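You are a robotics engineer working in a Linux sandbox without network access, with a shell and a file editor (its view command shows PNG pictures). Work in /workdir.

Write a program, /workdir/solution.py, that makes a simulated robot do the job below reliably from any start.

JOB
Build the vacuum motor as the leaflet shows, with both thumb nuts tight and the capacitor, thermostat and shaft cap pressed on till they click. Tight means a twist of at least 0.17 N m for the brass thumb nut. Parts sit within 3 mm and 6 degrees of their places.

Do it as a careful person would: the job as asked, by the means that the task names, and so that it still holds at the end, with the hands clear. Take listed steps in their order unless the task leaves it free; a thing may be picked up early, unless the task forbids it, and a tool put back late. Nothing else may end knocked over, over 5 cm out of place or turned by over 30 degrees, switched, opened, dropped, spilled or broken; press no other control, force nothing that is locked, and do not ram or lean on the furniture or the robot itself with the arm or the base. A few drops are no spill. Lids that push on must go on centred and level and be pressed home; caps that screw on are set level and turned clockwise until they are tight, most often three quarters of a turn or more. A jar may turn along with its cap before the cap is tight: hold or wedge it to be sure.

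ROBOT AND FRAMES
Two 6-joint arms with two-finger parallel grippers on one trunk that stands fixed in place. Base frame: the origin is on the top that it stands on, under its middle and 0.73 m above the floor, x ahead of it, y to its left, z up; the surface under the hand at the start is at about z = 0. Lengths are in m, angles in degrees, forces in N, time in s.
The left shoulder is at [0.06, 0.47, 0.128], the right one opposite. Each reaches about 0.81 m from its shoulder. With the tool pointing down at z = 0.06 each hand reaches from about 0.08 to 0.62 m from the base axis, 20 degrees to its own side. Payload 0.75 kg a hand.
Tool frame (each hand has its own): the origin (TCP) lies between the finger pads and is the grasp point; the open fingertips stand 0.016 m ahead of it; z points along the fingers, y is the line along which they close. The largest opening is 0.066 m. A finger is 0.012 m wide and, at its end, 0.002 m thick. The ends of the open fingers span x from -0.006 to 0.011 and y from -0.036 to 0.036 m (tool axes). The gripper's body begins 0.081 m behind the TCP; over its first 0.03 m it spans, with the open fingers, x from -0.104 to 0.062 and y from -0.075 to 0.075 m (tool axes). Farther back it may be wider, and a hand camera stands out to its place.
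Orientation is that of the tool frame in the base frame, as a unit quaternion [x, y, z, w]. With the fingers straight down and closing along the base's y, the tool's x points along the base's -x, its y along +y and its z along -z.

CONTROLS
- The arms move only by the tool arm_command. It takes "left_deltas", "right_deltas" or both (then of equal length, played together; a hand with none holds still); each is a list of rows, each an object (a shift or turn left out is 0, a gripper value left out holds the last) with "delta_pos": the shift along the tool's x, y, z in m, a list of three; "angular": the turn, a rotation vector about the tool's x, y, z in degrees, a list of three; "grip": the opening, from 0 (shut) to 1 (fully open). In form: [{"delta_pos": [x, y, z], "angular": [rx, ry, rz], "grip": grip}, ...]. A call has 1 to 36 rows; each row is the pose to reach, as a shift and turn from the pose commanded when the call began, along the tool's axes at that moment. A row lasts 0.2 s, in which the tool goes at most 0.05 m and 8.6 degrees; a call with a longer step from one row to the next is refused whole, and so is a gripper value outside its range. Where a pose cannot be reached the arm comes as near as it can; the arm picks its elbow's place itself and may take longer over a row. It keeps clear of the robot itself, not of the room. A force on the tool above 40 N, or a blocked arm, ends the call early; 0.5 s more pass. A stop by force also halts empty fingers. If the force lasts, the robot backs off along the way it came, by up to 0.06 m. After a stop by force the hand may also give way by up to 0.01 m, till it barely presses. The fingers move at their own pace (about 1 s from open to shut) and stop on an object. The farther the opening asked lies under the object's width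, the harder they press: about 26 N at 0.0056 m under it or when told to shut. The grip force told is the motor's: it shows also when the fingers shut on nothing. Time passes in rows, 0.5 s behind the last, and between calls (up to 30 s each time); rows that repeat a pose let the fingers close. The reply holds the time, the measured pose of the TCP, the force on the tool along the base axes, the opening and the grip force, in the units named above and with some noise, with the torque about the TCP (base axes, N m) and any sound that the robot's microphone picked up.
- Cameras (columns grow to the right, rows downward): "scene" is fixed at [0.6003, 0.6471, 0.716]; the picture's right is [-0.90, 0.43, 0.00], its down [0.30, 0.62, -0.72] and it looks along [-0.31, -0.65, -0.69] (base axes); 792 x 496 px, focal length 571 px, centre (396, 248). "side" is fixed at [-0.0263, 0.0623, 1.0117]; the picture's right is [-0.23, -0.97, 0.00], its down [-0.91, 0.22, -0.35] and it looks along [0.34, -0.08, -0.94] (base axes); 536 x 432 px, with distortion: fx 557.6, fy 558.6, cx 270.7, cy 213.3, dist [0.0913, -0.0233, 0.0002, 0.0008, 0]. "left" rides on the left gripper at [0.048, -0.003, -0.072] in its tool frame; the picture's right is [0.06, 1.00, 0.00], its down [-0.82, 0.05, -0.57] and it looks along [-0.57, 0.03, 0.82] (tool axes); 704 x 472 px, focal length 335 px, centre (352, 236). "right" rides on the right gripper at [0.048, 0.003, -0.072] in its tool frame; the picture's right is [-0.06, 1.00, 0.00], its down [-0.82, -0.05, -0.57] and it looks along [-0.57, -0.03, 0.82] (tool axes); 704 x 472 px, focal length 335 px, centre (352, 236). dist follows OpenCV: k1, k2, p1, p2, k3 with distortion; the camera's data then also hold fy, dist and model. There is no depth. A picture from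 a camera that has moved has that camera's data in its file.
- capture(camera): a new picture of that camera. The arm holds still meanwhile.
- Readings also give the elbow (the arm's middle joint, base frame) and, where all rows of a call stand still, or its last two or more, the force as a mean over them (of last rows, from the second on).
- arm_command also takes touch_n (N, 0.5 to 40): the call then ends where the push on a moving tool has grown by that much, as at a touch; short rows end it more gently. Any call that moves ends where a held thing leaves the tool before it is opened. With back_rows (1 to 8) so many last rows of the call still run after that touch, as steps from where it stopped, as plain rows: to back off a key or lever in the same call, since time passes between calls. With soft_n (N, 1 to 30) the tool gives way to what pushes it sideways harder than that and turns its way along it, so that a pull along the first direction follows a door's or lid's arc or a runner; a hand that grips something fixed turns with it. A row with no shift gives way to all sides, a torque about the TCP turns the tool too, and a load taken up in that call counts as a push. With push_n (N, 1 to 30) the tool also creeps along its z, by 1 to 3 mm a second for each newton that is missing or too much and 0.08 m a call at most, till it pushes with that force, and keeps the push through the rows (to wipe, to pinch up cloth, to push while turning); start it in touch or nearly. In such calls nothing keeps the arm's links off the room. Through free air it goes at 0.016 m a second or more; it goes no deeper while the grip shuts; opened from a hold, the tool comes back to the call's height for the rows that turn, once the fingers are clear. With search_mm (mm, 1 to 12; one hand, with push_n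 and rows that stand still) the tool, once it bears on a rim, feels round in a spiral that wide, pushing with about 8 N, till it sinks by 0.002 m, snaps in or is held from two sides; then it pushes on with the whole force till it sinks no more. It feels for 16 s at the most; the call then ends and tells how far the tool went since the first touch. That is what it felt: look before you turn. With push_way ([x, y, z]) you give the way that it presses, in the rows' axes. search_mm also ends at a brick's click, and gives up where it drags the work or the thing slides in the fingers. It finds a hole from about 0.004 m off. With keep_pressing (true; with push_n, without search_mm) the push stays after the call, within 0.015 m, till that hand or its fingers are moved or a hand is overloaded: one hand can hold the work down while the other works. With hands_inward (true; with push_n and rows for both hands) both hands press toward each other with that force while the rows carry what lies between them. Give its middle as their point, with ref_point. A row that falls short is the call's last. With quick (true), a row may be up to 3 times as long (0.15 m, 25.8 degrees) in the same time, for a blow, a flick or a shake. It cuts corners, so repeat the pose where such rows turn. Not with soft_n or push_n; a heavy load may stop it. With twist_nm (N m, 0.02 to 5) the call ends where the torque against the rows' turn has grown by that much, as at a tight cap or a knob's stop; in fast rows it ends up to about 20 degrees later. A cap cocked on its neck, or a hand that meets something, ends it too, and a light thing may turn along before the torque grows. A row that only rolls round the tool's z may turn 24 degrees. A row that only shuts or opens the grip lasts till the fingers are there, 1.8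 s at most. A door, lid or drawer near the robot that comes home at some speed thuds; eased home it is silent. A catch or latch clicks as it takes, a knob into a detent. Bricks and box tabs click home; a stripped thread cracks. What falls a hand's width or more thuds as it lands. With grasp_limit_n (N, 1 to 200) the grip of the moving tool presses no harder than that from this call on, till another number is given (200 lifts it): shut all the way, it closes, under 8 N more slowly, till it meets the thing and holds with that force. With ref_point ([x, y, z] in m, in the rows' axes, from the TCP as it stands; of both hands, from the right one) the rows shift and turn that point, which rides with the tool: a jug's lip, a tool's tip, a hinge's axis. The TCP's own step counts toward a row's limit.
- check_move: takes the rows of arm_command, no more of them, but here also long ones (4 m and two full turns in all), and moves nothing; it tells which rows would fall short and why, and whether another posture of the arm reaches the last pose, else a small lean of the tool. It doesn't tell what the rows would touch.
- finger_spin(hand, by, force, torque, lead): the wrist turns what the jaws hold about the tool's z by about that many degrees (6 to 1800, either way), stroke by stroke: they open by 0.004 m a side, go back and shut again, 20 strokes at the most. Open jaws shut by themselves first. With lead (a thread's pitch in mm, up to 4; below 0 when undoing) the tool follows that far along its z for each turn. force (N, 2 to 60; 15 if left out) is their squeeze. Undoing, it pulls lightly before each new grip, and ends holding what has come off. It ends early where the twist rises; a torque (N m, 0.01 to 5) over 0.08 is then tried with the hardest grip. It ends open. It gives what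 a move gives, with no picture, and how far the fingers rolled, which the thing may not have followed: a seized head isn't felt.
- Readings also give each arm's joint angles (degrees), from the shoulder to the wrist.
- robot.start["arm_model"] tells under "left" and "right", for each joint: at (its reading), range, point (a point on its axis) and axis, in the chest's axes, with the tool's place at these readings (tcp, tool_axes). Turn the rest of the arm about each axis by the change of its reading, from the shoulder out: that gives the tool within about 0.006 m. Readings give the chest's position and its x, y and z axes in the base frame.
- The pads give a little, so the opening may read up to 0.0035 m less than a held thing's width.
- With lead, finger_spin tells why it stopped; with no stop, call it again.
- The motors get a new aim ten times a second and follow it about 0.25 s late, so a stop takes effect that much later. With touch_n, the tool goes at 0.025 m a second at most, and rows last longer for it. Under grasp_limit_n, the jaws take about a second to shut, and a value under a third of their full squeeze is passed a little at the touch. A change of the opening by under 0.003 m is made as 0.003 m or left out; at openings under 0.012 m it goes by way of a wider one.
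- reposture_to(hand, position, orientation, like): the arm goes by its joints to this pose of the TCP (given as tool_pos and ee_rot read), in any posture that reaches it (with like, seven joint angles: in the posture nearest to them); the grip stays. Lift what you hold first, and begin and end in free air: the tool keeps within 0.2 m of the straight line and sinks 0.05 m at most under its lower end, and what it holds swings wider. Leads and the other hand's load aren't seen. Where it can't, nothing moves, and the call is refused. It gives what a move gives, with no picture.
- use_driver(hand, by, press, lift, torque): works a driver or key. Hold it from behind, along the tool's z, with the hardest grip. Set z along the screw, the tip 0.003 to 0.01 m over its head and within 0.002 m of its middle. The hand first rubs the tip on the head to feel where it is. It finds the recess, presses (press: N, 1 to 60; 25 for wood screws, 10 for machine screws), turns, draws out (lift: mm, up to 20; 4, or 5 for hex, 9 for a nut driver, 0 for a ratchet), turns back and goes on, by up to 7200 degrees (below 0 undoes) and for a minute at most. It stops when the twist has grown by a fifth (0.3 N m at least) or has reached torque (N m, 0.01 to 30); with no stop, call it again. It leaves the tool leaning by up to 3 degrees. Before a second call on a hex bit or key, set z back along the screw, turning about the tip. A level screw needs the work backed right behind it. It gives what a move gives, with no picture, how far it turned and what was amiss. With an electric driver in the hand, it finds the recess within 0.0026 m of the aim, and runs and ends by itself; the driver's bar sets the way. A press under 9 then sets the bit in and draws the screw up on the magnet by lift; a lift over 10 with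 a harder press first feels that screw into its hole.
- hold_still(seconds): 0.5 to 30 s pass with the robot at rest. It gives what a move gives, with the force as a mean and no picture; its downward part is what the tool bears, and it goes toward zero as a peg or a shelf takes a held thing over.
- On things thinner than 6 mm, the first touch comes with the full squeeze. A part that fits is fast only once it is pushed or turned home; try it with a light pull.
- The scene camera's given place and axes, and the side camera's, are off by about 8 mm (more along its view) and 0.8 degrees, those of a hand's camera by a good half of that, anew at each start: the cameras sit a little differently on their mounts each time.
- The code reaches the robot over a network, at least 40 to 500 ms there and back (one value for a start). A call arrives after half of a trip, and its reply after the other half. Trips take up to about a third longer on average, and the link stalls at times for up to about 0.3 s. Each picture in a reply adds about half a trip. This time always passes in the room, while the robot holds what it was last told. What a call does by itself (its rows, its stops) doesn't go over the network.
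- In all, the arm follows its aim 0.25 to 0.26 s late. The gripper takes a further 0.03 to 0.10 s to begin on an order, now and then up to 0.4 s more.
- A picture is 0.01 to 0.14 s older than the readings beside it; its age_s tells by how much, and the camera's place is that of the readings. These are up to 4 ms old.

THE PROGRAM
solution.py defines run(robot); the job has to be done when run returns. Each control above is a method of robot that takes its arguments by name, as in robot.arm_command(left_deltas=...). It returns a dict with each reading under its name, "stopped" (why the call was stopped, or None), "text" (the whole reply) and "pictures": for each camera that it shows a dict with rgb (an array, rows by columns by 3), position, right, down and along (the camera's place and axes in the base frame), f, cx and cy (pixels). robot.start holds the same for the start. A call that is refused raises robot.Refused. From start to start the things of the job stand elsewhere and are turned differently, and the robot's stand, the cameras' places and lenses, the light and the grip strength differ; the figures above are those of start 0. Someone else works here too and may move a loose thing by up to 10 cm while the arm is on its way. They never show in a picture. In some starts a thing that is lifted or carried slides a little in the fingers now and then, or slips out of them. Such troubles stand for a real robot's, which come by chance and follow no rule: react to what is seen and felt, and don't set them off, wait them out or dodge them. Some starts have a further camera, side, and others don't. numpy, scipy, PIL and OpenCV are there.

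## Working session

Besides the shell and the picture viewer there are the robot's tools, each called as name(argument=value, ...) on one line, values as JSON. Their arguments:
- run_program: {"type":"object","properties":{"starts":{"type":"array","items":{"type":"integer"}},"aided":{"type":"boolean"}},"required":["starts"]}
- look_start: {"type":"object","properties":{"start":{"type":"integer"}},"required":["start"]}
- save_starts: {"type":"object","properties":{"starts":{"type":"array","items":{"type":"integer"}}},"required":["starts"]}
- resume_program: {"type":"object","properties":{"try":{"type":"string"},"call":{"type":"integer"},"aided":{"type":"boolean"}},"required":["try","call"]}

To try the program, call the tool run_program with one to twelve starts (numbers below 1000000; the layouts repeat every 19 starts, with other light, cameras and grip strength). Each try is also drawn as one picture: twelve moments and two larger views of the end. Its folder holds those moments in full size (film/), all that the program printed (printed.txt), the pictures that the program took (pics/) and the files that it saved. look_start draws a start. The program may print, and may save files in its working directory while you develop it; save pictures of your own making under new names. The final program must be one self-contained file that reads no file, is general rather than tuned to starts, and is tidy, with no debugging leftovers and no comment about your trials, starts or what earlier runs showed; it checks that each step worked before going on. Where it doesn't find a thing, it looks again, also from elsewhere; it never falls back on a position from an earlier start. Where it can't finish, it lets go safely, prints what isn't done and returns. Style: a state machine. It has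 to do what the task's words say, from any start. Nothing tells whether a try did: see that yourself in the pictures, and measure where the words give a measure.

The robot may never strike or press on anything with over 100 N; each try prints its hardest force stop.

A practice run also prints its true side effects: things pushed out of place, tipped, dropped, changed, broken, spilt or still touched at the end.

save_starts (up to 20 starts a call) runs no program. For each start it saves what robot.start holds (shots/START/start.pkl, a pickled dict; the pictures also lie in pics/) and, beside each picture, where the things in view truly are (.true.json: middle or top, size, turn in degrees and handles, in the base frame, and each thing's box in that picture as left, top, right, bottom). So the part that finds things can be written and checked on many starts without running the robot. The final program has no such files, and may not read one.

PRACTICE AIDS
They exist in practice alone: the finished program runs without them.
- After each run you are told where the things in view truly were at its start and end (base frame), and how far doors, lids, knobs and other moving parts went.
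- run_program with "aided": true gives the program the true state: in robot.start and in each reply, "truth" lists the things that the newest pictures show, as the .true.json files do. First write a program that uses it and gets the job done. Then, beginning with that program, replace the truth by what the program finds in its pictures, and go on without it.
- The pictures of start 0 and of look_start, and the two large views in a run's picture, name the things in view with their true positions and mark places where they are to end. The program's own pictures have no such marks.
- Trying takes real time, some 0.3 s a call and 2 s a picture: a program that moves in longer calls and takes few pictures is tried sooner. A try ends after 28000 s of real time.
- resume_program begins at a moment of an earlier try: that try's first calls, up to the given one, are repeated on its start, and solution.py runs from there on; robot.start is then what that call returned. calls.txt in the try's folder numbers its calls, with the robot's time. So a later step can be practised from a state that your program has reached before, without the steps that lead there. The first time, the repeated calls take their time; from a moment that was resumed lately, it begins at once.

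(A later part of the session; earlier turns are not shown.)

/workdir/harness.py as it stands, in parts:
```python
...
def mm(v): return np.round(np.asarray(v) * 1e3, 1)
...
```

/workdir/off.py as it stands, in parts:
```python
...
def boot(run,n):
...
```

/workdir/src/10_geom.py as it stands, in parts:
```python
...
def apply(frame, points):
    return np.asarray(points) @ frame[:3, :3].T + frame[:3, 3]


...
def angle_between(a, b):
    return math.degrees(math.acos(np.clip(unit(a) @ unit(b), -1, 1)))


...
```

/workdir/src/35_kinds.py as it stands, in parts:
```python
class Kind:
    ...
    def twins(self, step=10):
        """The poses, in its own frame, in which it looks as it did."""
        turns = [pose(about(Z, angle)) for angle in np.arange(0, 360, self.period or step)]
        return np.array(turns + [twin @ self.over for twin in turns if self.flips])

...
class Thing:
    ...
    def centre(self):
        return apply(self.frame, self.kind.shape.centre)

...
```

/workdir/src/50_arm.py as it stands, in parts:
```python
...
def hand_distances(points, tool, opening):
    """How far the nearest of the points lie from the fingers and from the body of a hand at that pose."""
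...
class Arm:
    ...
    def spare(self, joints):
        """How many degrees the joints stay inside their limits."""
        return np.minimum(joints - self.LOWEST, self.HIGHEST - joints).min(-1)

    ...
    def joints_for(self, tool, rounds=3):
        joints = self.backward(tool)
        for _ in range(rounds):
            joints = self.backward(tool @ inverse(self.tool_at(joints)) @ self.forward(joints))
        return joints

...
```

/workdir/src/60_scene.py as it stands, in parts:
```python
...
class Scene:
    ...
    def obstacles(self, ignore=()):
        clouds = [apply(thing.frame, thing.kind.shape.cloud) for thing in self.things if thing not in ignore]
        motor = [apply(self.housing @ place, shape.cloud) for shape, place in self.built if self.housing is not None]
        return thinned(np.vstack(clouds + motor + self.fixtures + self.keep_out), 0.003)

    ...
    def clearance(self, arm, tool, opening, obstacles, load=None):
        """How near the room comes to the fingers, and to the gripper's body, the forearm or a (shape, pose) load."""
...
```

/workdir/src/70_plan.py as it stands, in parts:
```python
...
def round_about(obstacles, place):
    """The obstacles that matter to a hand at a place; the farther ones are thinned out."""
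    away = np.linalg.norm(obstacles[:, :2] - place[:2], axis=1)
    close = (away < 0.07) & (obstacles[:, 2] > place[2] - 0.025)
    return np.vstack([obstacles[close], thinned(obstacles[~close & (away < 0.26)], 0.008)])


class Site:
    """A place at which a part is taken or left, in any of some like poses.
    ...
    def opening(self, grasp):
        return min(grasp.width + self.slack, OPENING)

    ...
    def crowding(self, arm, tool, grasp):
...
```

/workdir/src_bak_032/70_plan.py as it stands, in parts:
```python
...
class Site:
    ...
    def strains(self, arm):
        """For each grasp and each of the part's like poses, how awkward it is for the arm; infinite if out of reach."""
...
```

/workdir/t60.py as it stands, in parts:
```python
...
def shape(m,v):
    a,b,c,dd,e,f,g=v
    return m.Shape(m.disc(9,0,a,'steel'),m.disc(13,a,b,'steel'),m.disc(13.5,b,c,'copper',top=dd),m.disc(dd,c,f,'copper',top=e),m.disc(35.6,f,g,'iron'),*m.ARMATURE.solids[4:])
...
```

View /workdir/v/a.png

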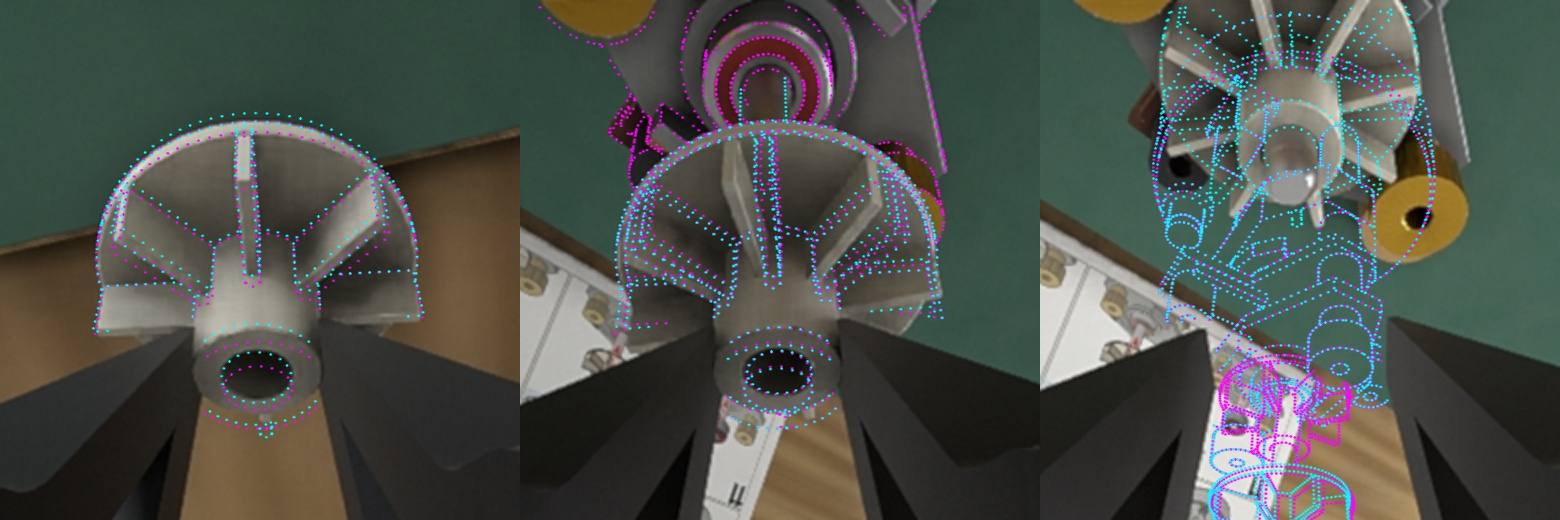

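```bash
cd /workdir && cat > t90.py <<'EOF'
from off import *
d=glob.glob('runs/048_start88')[0]
for n in (1183,1226,1275,1359,1408):
    try: m,job,_=boot('048_start88',n)
    except Exception as e: print(n,'none');continue
    print(n,[(t.kind.name,m.mm(t.centre),round(m.angle_between(t.frame[:3,2],m.Z))) for t in job.scene.things], m.mm(job.scene.mat))
m,job,d=boot('048_start73',117)
print([(t.kind.name,m.mm(t.centre)[:2]) for t in job.scene.things if t.centre[1]>.25], m.mm(job.scene.mat))
sc,thing=job.scene,job.thing
print(thing.frame.round(2))
for flip in (0,1):
  fr=thing.frame@(thing.kind.over if flip else np.eye(4))
  obs=sc.obstacles([thing]);S=m.Site(sc,thing.kind,fr@thing.kind.twins(),m.round_about(obs,fr[:3,3]))
  plain=np.vstack([m.apply(t.frame,t.kind.shape.cloud) for t in sc.things if t is not thing]);ko=np.vstack(sc.keep_out);fx=np.vstack(sc.fixtures)
  for c,(a,g) in enumerate(S.choices):
    if a.name=='left' and g.cost%3<.01:
      for k,s in enumerate(S.strains[c]):
        if np.isfinite(s):
          T=S.frames[k]@g.frame;o=S.opening(g)
          print(flip,g.lean,round(g.width*1e3),k,f'{s:.1f}','spare',a.spare(a.joints_for(T)).round(),'things',m.mm(sc.clearance(a,T,o,plain)),'keep',m.mm(m.hand_distances(ko,T,o)),'fix',m.mm(m.hand_distances(fx,T,o)),'x',T[:3,0].round(1),'z',T[:3,2].round(1), f'{S.crowding(a,T,g):.1f}')
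EOF
python3 t90.py
```

```text
1183 [('stand', array([394.6, 121. ,  26.1]), 1), ('shaft cap', array([ 199.1, -299.2,    6.2]), 1), ('fan', array([ 526.1, -168.9,   22.2]), 44)] [[ 214.  -392.7]
 [ 518.1  368.5]]
1226 [('stand', array([396. , 121.2,  25.9]), 0), ('shaft cap', array([ 198.3, -298.7,    6.9]), 0), ('fan', array([ 526.2, -204.4,   29. ]), 53)] [[ 214.  -392.7]
 [ 518.1  368.5]]
1275 [('stand', array([394.2, 120.5,  26.2]), 1), ('shaft cap', array([ 199.2, -299.5,    6.4]), 0), ('fan', array([ 518.4, -192.3,   18.9]), 134)] [[ 214.  -392.7]
 [ 518.1  368.5]]
1359 [('stand', array([395.7, 121.2,  26.5]), 1), ('shaft cap', array([ 198.9, -299.7,    6.7]), 1), ('fan', array([522.1, -87.2,  27.8]), 58)] [[ 214.  -392.7]
 [ 518.1  368.5]]
1408 [('stand', array([394.6, 120.8,  26.1]), 1), ('shaft cap', array([ 198.7, -299.5,    6.9]), 0), ('fan', array([ 527.7, -159.4,   27.1]), 52)] [[ 214.  -392.7]
 [ 518.1  368.5]]
[('brush plate', array([417.2, 258.4])), ('field coil', array([317.6, 317.4])), ('steel spacer', array([285.5, 398.8])), ('steel spacer', array([147.9, 279.5])), ('capacitor', array([217.1, 435.8]))] [[ 173.4 -334.8]
 [ 471.7  420.7]]
[[ 0.   0.3  0.9  0.2]
 [ 0.   0.9 -0.3  0.4]
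 [-1.   0.   0.   0. ]
 [ 0.   0.   0.   1. ]]
0 30 12 0 1.1 spare 27.0 things [ -6.7 -30.6] keep [40. 40.] fix [40. 40.] x [-0.5  0.2  0.9] z [-0.8  0.3 -0.5] inf
0 40 12 0 1.0 spare 34.0 things [-7.  -4.4] keep [40. 40.] fix [40. 40.] x [-0.6  0.2  0.8] z [-0.7  0.3 -0.7] inf
0 45 12 0 0.9 spare 38.0 things [-7.1  8.6] keep [40. 40.] fix [40. 40.] x [-0.7  0.2  0.7] z [-0.7  0.2 -0.7] inf
0 50 12 0 0.8 spare 38.0 things [-7.1 11. ] keep [40. 40.] fix [40. 40.] x [-0.7  0.2  0.6] z [-0.6  0.2 -0.8] inf
0 60 12 0 0.7 spare 32.0 things [-6.9 16.5] keep [40.  30.6] fix [40. 40.] x [-0.8  0.3  0.5] z [-0.5  0.2 -0.9] inf
0 70 12 0 0.6 spare 26.0 things [-6.5 29.8] keep [40.  18.7] fix [40. 40.] x [-0.9  0.3  0.3] z [-0.3  0.1 -0.9] inf
0 80 12 0 0.5 spare 20.0 things [-5.9 40. ] keep [40.   4.7] fix [40. 40.] x [-0.9  0.3  0.2] z [-0.1  0.1 -1. ] inf
0 90 12 0 0.5 spare 14.0 things [-5.2 40. ] keep [40.  -6.1] fix [40. 29.] x [-0.9  0.3 -0. ] z [ 0.  0. -1.] inf
0 100 12 0 0.6 spare 8.0 things [-6. 40.] keep [  9.7 -19.1] fix [40.  10.9] x [-0.9  0.3 -0.2] z [ 0.2 -0.  -1. ] inf
0 -140 24 1 1.4 spare 19.0 things [  4.9 -15.7] keep [ -2.1 -14.5] fix [ 4.7 11.2] x [0.2 0.6 0.8] z [ 0.3  0.7 -0.6] inf
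0 -135 24 1 1.3 spare 17.0 things [  4.8 -11.3] keep [ -2.1 -14.3] fix [5.1 8.8] x [0.2 0.7 0.7] z [ 0.2  0.7 -0.7] inf
0 -130 24 1 1.3 spare 16.0 things [4.8 2.7] keep [ -3.  -14.2] fix [5.7 8.6] x [0.2 0.7 0.7] z [ 0.2  0.6 -0.8] inf
0 -120 24 1 1.2 spare 14.0 things [ 4.9 26. ] keep [ -3.1 -12.4] fix [7.2 6.7] x [0.3 0.8 0.5] z [ 0.2  0.5 -0.9] inf
0 -110 24 1 1.1 spare 13.0 things [ 5.3 32.4] keep [ -3.1 -11.3] fix [9.9 6.6] x [0.3 0.9 0.4] z [ 0.1  0.3 -0.9] inf
0 -100 24 1 0.9 spare 12.0 things [ 5.9 40. ] keep [ -3.1 -14.6] fix [11.3  6.6] x [0.3 0.9 0.2] z [ 0.1  0.2 -1. ] inf
0 -90 24 1 0.7 spare 12.0 things [ 6.6 40. ] keep [ -3.  -12.9] fix [13.2  6.6] x [0.3 0.9 0. ] z [ 0.  0. -1.] inf
0 -80 24 1 0.7 spare 13.0 things [-4. 40.] keep [ -2.8 -14.3] fix [14.1  7. ] x [ 0.3  0.9 -0.2] z [-0.  -0.2 -1. ] inf
0 -70 24 1 0.8 spare 15.0 things [-2.9 40. ] keep [ -1.3 -10.8] fix [14.8  9.4] x [ 0.3  0.9 -0.3] z [-0.1 -0.3 -0.9] inf
0 -60 24 1 1.0 spare 17.0 things [-1.7 40. ] keep [  1.  -12.4] fix [15.1 13.2] x [ 0.3  0.8 -0.5] z [-0.2 -0.5 -0.9] inf
0 -50 24 1 1.3 spare 10.0 things [-0.4 35.8] keep [ 2.2 -7.3] fix [15.  18.8] x [ 0.3  0.7 -0.6] z [-0.2 -0.6 -0.8] inf
0 -45 24 1 1.6 spare 7.0 things [ 0.2 27. ] keep [ 4.8 -6.6] fix [15. 19.] x [ 0.2  0.7 -0.7] z [-0.2 -0.7 -0.7] inf
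0 -40 24 1 2.2 spare 4.0 things [ 0.9 18.1] keep [5.5 0.8] fix [15.  21.4] x [ 0.2  0.6 -0.8] z [-0.2 -0.7 -0.7] inf
0 40 24 0 1.4 spare 19.0 things [  4.9 -15.7] keep [ -2.1 -14.5] fix [ 4.7 11.2] x [0.2 0.6 0.8] z [ 0.3  0.7 -0.6] inf
0 45 24 0 1.3 spare 17.0 things [  4.8 -11.3] keep [ -2.1 -14.3] fix [5.1 8.8] x [0.2 0.7 0.7] z [ 0.2  0.7 -0.7] inf
0 50 24 0 1.3 spare 16.0 things [4.8 2.7] keep [ -3.  -14.2] fix [5.7 8.6] x [0.2 0.7 0.7] z [ 0.2  0.6 -0.8] inf
0 60 24 0 1.2 spare 14.0 things [ 4.9 26. ] keep [ -3.1 -12.4] fix [7.2 6.7] x [0.3 0.8 0.5] z [ 0.2  0.5 -0.9] inf
0 70 24 0 1.1 spare 13.0 things [ 5.3 32.4] keep [ -3.1 -11.3] fix [9.9 6.6] x [0.3 0.9 0.4] z [ 0.1  0.3 -0.9] inf
0 80 24 0 0.9 spare 12.0 things [ 5.9 40. ] keep [ -3.1 -14.6] fix [11.3  6.6] x [0.3 0.9 0.2] z [ 0.1  0.2 -1. ] inf
0 90 24 0 0.7 spare 12.0 things [ 6.6 40. ] keep [ -3.  -12.9] fix [13.2  6.6] x [0.3 0.9 0. ] z [ 0.  0. -1.] inf
0 100 24 0 0.7 spare 13.0 things [-4. 40.] keep [ -2.8 -14.3] fix [14.1  7. ] x [ 0.3  0.9 -0.2] z [-0.  -0.2 -1. ] inf
0 110 24 0 0.8 spare 15.0 things [-2.9 40. ] keep [ -1.3 -10.8] fix [14.8  9.4] x [ 0.3  0.9 -0.3] z [-0.1 -0.3 -0.9] inf
0 120 24 0 1.0 spare 17.0 things [-1.7 40. ] keep [  1.  -12.4] fix [15.1 13.2] x [ 0.3  0.8 -0.5] z [-0.2 -0.5 -0.9] inf
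0 130 24 0 1.3 spare 10.0 things [-0.4 35.8] keep [ 2.2 -7.3] fix [15.  18.8] x [ 0.3  0.7 -0.6] z [-0.2 -0.6 -0.8] inf
0 135 24 0 1.6 spare 7.0 things [ 0.2 27. ] keep [ 4.8 -6.6] fix [15. 19.] x [ 0.2  0.7 -0.7] z [-0.2 -0.7 -0.7] inf
0 140 24 0 2.2 spare 4.0 things [ 0.9 18.1] keep [5.5 0.8] fix [15.  21.4] x [ 0.2  0.6 -0.8] z [-0.2 -0.7 -0.7] inf
0 -150 24 1 1.4 spare 27.0 things [  2.2 -18.3] keep [9.4 1. ] fix [14.8 16.2] x [-0.2 -0.5  0.9] z [-0.3 -0.8 -0.5] inf
0 -140 24 1 1.3 spare 24.0 things [0.9 7.9] keep [ 5.5 -3.2] fix [15. 20.] x [-0.2 -0.6  0.8] z [-0.2 -0.7 -0.7] inf
0 -135 24 1 1.2 spare 22.0 things [ 0.2 21.1] keep [ 4.8 -6.6] fix [15. 19.] x [-0.2 -0.7  0.7] z [-0.2 -0.7 -0.7] inf
0 -130 24 1 1.2 spare 21.0 things [-0.4 34.2] keep [ 2.2 -7.3] fix [15.  18.8] x [-0.3 -0.7  0.6] z [-0.2 -0.6 -0.8] inf
0 -120 24 1 1.1 spare 18.0 things [-1.7 40. ] keep [  0.4 -12.4] fix [15.1 13.1] x [-0.3 -0.8  0.5] z [-0.2 -0.5 -0.9] inf
0 -110 24 1 0.9 spare 16.0 things [-2.9 40. ] keep [ -1.3 -14.2] fix [14.8  9.1] x [-0.3 -0.9  0.3] z [-0.1 -0.3 -0.9] inf
0 -100 24 1 0.8 spare 14.0 things [-4. 40.] keep [ -2.8 -13.8] fix [14.1  6.8] x [-0.3 -0.9  0.2] z [-0.  -0.2 -1. ] inf
0 -90 24 1 0.6 spare 12.0 things [ 6.6 40. ] keep [ -3.1 -13.1] fix [13.2  6.6] x [-0.3 -0.9 -0. ] z [ 0.  0. -1.] inf
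0 -80 24 1 0.7 spare 12.0 things [ 5.9 40. ] keep [ -3.1 -14.6] fix [12.2  6.6] x [-0.3 -0.9 -0.2] z [ 0.1  0.2 -1. ] inf
0 -70 24 1 0.9 spare 13.0 things [ 5.3 30.9] keep [ -3.1 -11.3] fix [9.9 6.6] x [-0.3 -0.9 -0.4] z [ 0.1  0.3 -0.9] inf
0 -60 24 1 1.1 spare 14.0 things [ 4.9 24.7] keep [ -3.1 -12.4] fix [8.9 6.9] x [-0.3 -0.8 -0.5] z [ 0.2  0.5 -0.9] inf
0 -50 24 1 1.2 spare 16.0 things [ 4.8 21.1] keep [ -3.  -14.2] fix [5.7 8.8] x [-0.2 -0.7 -0.7] z [ 0.2  0.6 -0.8] inf
0 -45 24 1 1.4 spare 13.0 things [ 4.8 12.2] keep [ -2.1 -14.2] fix [5.1 8.8] x [-0.2 -0.7 -0.7] z [ 0.2  0.7 -0.7] inf
0 -40 24 1 1.6 spare 9.0 things [4.9 3.3] keep [ -1.7 -14.5] fix [ 4.7 12.5] x [-0.2 -0.6 -0.8] z [ 0.3  0.7 -0.6] inf
0 30 24 0 1.4 spare 27.0 things [  2.2 -18.3] keep [9.4 1. ] fix [14.8 16.2] x [-0.2 -0.5  0.9] z [-0.3 -0.8 -0.5] inf
0 40 24 0 1.3 spare 24.0 things [0.9 7.9] keep [ 5.5 -3.2] fix [15. 20.] x [-0.2 -0.6  0.8] z [-0.2 -0.7 -0.7] inf
0 45 24 0 1.2 spare 22.0 things [ 0.2 21.1] keep [ 4.8 -6.6] fix [15. 19.] x [-0.2 -0.7  0.7] z [-0.2 -0.7 -0.7] inf
0 50 24 0 1.2 spare 21.0 things [-0.4 34.2] keep [ 2.2 -7.3] fix [15.  18.8] x [-0.3 -0.7  0.6] z [-0.2 -0.6 -0.8] inf
0 60 24 0 1.1 spare 18.0 things [-1.7 40. ] keep [  0.4 -12.4] fix [15.1 13.1] x [-0.3 -0.8  0.5] z [-0.2 -0.5 -0.9] inf
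0 70 24 0 0.9 spare 16.0 things [-2.9 40. ] keep [ -1.3 -14.2] fix [14.8  9.1] x [-0.3 -0.9  0.3] z [-0.1 -0.3 -0.9] inf
0 80 24 0 0.8 spare 14.0 things [-4. 40.] keep [ -2.8 -13.8] fix [14.1  6.8] x [-0.3 -0.9  0.2] z [-0.  -0.2 -1. ] inf
0 90 24 0 0.6 spare 12.0 things [ 6.6 40. ] keep [ -3.1 -13.1] fix [13.2  6.6] x [-0.3 -0.9 -0. ] z [ 0.  0. -1.] inf
0 100 24 0 0.7 spare 12.0 things [ 5.9 40. ] keep [ -3.1 -14.6] fix [12.2  6.6] x [-0.3 -0.9 -0.2] z [ 0.1  0.2 -1. ] inf
0 110 24 0 0.9 spare 13.0 things [ 5.3 30.9] keep [ -3.1 -11.3] fix [9.9 6.6] x [-0.3 -0.9 -0.4] z [ 0.1  0.3 -0.9] inf
0 120 24 0 1.1 spare 14.0 things [ 4.9 24.7] keep [ -3.1 -12.4] fix [8.9 6.9] x [-0.3 -0.8 -0.5] z [ 0.2  0.5 -0.9] inf
0 130 24 0 1.2 spare 16.0 things [ 4.8 21.1] keep [ -3.  -14.2] fix [5.7 8.8] x [-0.2 -0.7 -0.7] z [ 0.2  0.6 -0.8] inf
0 135 24 0 1.4 spare 13.0 things [ 4.8 12.2] keep [ -2.1 -14.2] fix [5.1 8.8] x [-0.2 -0.7 -0.7] z [ 0.2  0.7 -0.7] inf
0 140 24 0 1.6 spare 9.0 things [4.9 3.3] keep [ -1.7 -14.5] fix [ 4.7 12.5] x [-0.2 -0.6 -0.8] z [ 0.3  0.7 -0.6] inf
1 -150 12 0 1.1 spare 29.0 things [  1.  -30.8] keep [30.8 40. ] fix [31.6 40. ] x [-0.5  0.2  0.9] z [-0.8  0.3 -0.5] inf
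1 -140 12 0 1.0 spare 36.0 things [ 3.6 -4.6] keep [32.2 40. ] fix [27.7 40. ] x [-0.6  0.2  0.8] z [-0.7  0.3 -0.7] inf
1 -135 12 0 0.9 spare 37.0 things [4.8 3.7] keep [32.5 40. ] fix [28.8 40. ] x [-0.7  0.2  0.7] z [-0.7  0.2 -0.7] 5.7
1 -130 12 0 0.8 spare 35.0 things [-7.2  5.6] keep [32.5 30.6] fix [29.8 40. ] x [-0.7  0.2  0.6] z [-0.6  0.2 -0.8] inf
1 -120 12 0 0.7 spare 29.0 things [-7.1 15.6] keep [31.5 18.4] fix [29.5 40. ] x [-0.8  0.3  0.5] z [-0.5  0.2 -0.9] inf
1 -110 12 0 0.6 spare 24.0 things [-6.7 31.3] keep [28.5  5.8] fix [30.5 40. ] x [-0.9  0.3  0.3] z [-0.3  0.1 -0.9] inf
1 -100 12 0 0.5 spare 18.0 things [-6.1 40. ] keep [16.1 -6.9] fix [27.2 27.3] x [-0.9  0.3  0.2] z [-0.1  0.1 -1. ] inf
1 -90 12 0 0.5 spare 12.0 things [-5.3 40. ] keep [ 6.1 -6.1] fix [23.  15.1] x [-0.9  0.3 -0. ] z [ 0.  0. -1.] inf
1 -80 12 0 0.8 spare 5.0 things [-4.3 40. ] keep [ -2.7 -31.4] fix [17.8  1.2] x [-0.9  0.3 -0.2] z [ 0.2 -0.  -1. ] inf
1 -150 24 0 1.4 spare 27.0 things [  2.2 -18.3] keep [9.4 1. ] fix [14.8 16.2] x [-0.2 -0.5  0.9] z [-0.3 -0.8 -0.5] inf
1 -140 24 0 1.3 spare 24.0 things [0.9 7.9] keep [ 5.5 -3.2] fix [15. 20.] x [-0.2 -0.6  0.8] z [-0.2 -0.7 -0.7] inf
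1 -135 24 0 1.2 spare 22.0 things [ 0.2 21.1] keep [ 4.8 -6.6] fix [15. 19.] x [-0.2 -0.7  0.7] z [-0.2 -0.7 -0.7] inf
1 -130 24 0 1.2 spare 21.0 things [-0.4 34.2] keep [ 2.2 -7.3] fix [15.  18.8] x [-0.3 -0.7  0.6] z [-0.2 -0.6 -0.8] inf
1 -120 24 0 1.1 spare 18.0 things [-1.7 40. ] keep [  0.4 -12.4] fix [15.1 13.1] x [-0.3 -0.8  0.5] z [-0.2 -0.5 -0.9] inf
1 -110 24 0 0.9 spare 16.0 things [-2.9 40. ] keep [ -1.3 -14.2] fix [14.8  9.1] x [-0.3 -0.9  0.3] z [-0.1 -0.3 -0.9] inf
1 -100 24 0 0.8 spare 14.0 things [-4. 40.] keep [ -2.8 -13.8] fix [14.1  6.8] x [-0.3 -0.9  0.2] z [-0.  -0.2 -1. ] inf
1 -90 24 0 0.6 spare 12.0 things [ 6.6 40. ] keep [ -3.1 -13.1] fix [13.2  6.6] x [-0.3 -0.9 -0. ] z [ 0.  0. -1.] inf
1 -80 24 0 0.7 spare 12.0 things [ 5.9 40. ] keep [ -3.1 -14.6] fix [12.2  6.6] x [-0.3 -0.9 -0.2] z [ 0.1  0.2 -1. ] inf
1 -70 24 0 0.9 spare 13.0 things [ 5.3 30.9] keep [ -3.1 -11.3] fix [9.9 6.6] x [-0.3 -0.9 -0.4] z [ 0.1  0.3 -0.9] inf
1 -60 24 0 1.1 spare 14.0 things [ 4.9 24.7] keep [ -3.1 -12.4] fix [8.9 6.9] x [-0.3 -0.8 -0.5] z [ 0.2  0.5 -0.9] inf
1 -50 24 0 1.2 spare 16.0 things [ 4.8 21.1] keep [ -3.  -14.2] fix [5.7 8.8] x [-0.2 -0.7 -0.7] z [ 0.2  0.6 -0.8] inf
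1 -45 24 0 1.4 spare 13.0 things [ 4.8 12.2] keep [ -2.1 -14.2] fix [5.1 8.8] x [-0.2 -0.7 -0.7] z [ 0.2  0.7 -0.7] inf
1 -40 24 0 1.6 spare 9.0 things [4.9 3.3] keep [ -1.7 -14.5] fix [ 4.7 12.5] x [-0.2 -0.6 -0.8] z [ 0.3  0.7 -0.6] inf
1 30 24 1 1.4 spare 27.0 things [  2.2 -18.3] keep [9.4 1. ] fix [14.8 16.2] x [-0.2 -0.5  0.9] z [-0.3 -0.8 -0.5] inf
1 40 24 1 1.3 spare 24.0 things [0.9 7.9] keep [ 5.5 -3.2] fix [15. 20.] x [-0.2 -0.6  0.8] z [-0.2 -0.7 -0.7] inf
1 45 24 1 1.2 spare 22.0 things [ 0.2 21.1] keep [ 4.8 -6.6] fix [15. 19.] x [-0.2 -0.7  0.7] z [-0.2 -0.7 -0.7] inf
1 50 24 1 1.2 spare 21.0 things [-0.4 34.2] keep [ 2.2 -7.3] fix [15.  18.8] x [-0.3 -0.7  0.6] z [-0.2 -0.6 -0.8] inf
1 60 24 1 1.1 spare 18.0 things [-1.7 40. ] keep [  0.4 -12.4] fix [15.1 13.1] x [-0.3 -0.8  0.5] z [-0.2 -0.5 -0.9] inf
1 70 24 1 0.9 spare 16.0 things [-2.9 40. ] keep [ -1.3 -14.2] fix [14.8  9.1] x [-0.3 -0.9  0.3] z [-0.1 -0.3 -0.9] inf
1 80 24 1 0.8 spare 14.0 things [-4. 40.] keep [ -2.8 -13.8] fix [14.1  6.8] x [-0.3 -0.9  0.2] z [-0.  -0.2 -1. ] inf
1 90 24 1 0.6 spare 12.0 things [ 6.6 40. ] keep [ -3.1 -13.1] fix [13.2  6.6] x [-0.3 -0.9 -0. ] z [ 0.  0. -1.] inf
1 100 24 1 0.7 spare 12.0 things [ 5.9 40. ] keep [ -3.1 -14.6] fix [12.2  6.6] x [-0.3 -0.9 -0.2] z [ 0.1  0.2 -1. ] inf
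1 110 24 1 0.9 spare 13.0 things [ 5.3 30.9] keep [ -3.1 -11.3] fix [9.9 6.6] x [-0.3 -0.9 -0.4] z [ 0.1  0.3 -0.9] inf
1 120 24 1 1.1 spare 14.0 things [ 4.9 24.7] keep [ -3.1 -12.4] fix [8.9 6.9] x [-0.3 -0.8 -0.5] z [ 0.2  0.5 -0.9] inf
1 130 24 1 1.2 spare 16.0 things [ 4.8 21.1] keep [ -3.  -14.2] fix [5.7 8.8] x [-0.2 -0.7 -0.7] z [ 0.2  0.6 -0.8] inf
1 135 24 1 1.4 spare 13.0 things [ 4.8 12.2] keep [ -2.1 -14.2] fix [5.1 8.8] x [-0.2 -0.7 -0.7] z [ 0.2  0.7 -0.7] inf
1 140 24 1 1.6 spare 9.0 things [4.9 3.3] keep [ -1.7 -14.5] fix [ 4.7 12.5] x [-0.2 -0.6 -0.8] z [ 0.3  0.7 -0.6] inf
1 -140 24 0 1.4 spare 19.0 things [  4.9 -15.7] keep [ -2.1 -14.5] fix [ 4.7 11.2] x [0.2 0.6 0.8] z [ 0.3  0.7 -0.6] inf
1 -135 24 0 1.3 spare 17.0 things [  4.8 -11.3] keep [ -2.1 -14.3] fix [5.1 8.8] x [0.2 0.7 0.7] z [ 0.2  0.7 -0.7] inf
1 -130 24 0 1.3 spare 16.0 things [4.8 2.7] keep [ -3.  -14.2] fix [5.7 8.6] x [0.2 0.7 0.7] z [ 0.2  0.6 -0.8] inf
1 -120 24 0 1.2 spare 14.0 things [ 4.9 26. ] keep [ -3.1 -12.4] fix [7.2 6.7] x [0.3 0.8 0.5] z [ 0.2  0.5 -0.9] inf
1 -110 24 0 1.1 spare 13.0 things [ 5.3 32.4] keep [ -3.1 -11.3] fix [9.9 6.6] x [0.3 0.9 0.4] z [ 0.1  0.3 -0.9] inf
1 -100 24 0 0.9 spare 12.0 things [ 5.9 40. ] keep [ -3.1 -14.6] fix [11.3  6.6] x [0.3 0.9 0.2] z [ 0.1  0.2 -1. ] inf
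1 -90 24 0 0.7 spare 12.0 things [ 6.6 40. ] keep [ -3.  -12.9] fix [13.2  6.6] x [0.3 0.9 0. ] z [ 0.  0. -1.] inf
1 -80 24 0 0.7 spare 13.0 things [-4. 40.] keep [ -2.8 -14.3] fix [14.1  7. ] x [ 0.3  0.9 -0.2] z [-0.  -0.2 -1. ] inf
1 -70 24 0 0.8 spare 15.0 things [-2.9 40. ] keep [ -1.3 -10.8] fix [14.8  9.4] x [ 0.3  0.9 -0.3] z [-0.1 -0.3 -0.9] inf
1 -60 24 0 1.0 spare 17.0 things [-1.7 40. ] keep [  1.  -12.4] fix [15.1 13.2] x [ 0.3  0.8 -0.5] z [-0.2 -0.5 -0.9] inf
1 -50 24 0 1.3 spare 10.0 things [-0.4 35.8] keep [ 2.2 -7.3] fix [15.  18.8] x [ 0.3  0.7 -0.6] z [-0.2 -0.6 -0.8] inf
1 -45 24 0 1.6 spare 7.0 things [ 0.2 27. ] keep [ 4.8 -6.6] fix [15. 19.] x [ 0.2  0.7 -0.7] z [-0.2 -0.7 -0.7] inf
1 -40 24 0 2.2 spare 4.0 things [ 0.9 18.1] keep [5.5 0.8] fix [15.  21.4] x [ 0.2  0.6 -0.8] z [-0.2 -0.7 -0.7] inf
1 40 24 1 1.4 spare 19.0 things [  4.9 -15.7] keep [ -2.1 -14.5] fix [ 4.7 11.2] x [0.2 0.6 0.8] z [ 0.3  0.7 -0.6] inf
1 45 24 1 1.3 spare 17.0 things [  4.8 -11.3] keep [ -2.1 -14.3] fix [5.1 8.8] x [0.2 0.7 0.7] z [ 0.2  0.7 -0.7] inf
1 50 24 1 1.3 spare 16.0 things [4.8 2.7] keep [ -3.  -14.2] fix [5.7 8.6] x [0.2 0.7 0.7] z [ 0.2  0.6 -0.8] inf
1 60 24 1 1.2 spare 14.0 things [ 4.9 26. ] keep [ -3.1 -12.4] fix [7.2 6.7] x [0.3 0.8 0.5] z [ 0.2  0.5 -0.9] inf
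1 70 24 1 1.1 spare 13.0 things [ 5.3 32.4] keep [ -3.1 -11.3] fix [9.9 6.6] x [0.3 0.9 0.4] z [ 0.1  0.3 -0.9] inf
1 80 24 1 0.9 spare 12.0 things [ 5.9 40. ] keep [ -3.1 -14.6] fix [11.3  6.6] x [0.3 0.9 0.2] z [ 0.1  0.2 -1. ] inf
1 90 24 1 0.7 spare 12.0 things [ 6.6 40. ] keep [ -3.  -12.9] fix [13.2  6.6] x [0.3 0.9 0. ] z [ 0.  0. -1.] inf
1 100 24 1 0.7 spare 13.0 things [-4. 40.] keep [ -2.8 -14.3] fix [14.1  7. ] x [ 0.3  0.9 -0.2] z [-0.  -0.2 -1. ] inf
1 110 24 1 0.8 spare 15.0 things [-2.9 40. ] keep [ -1.3 -10.8] fix [14.8  9.4] x [ 0.3  0.9 -0.3] z [-0.1 -0.3 -0.9] inf
1 120 24 1 1.0 spare 17.0 things [-1.7 40. ] keep [  1.  -12.4] fix [15.1 13.2] x [ 0.3  0.8 -0.5] z [-0.2 -0.5 -0.9] inf
1 130 24 1 1.3 spare 10.0 things [-0.4 35.8] keep [ 2.2 -7.3] fix [15.  18.8] x [ 0.3  0.7 -0.6] z [-0.2 -0.6 -0.8] inf
1 135 24 1 1.6 spare 7.0 things [ 0.2 27. ] keep [ 4.8 -6.6] fix [15. 19.] x [ 0.2  0.7 -0.7] z [-0.2 -0.7 -0.7] inf
1 140 24 1 2.2 spare 4.0 things [ 0.9 18.1] keep [5.5 0.8] fix [15.  21.4] x [ 0.2  0.6 -0.8] z [-0.2 -0.7 -0.7] inf
```

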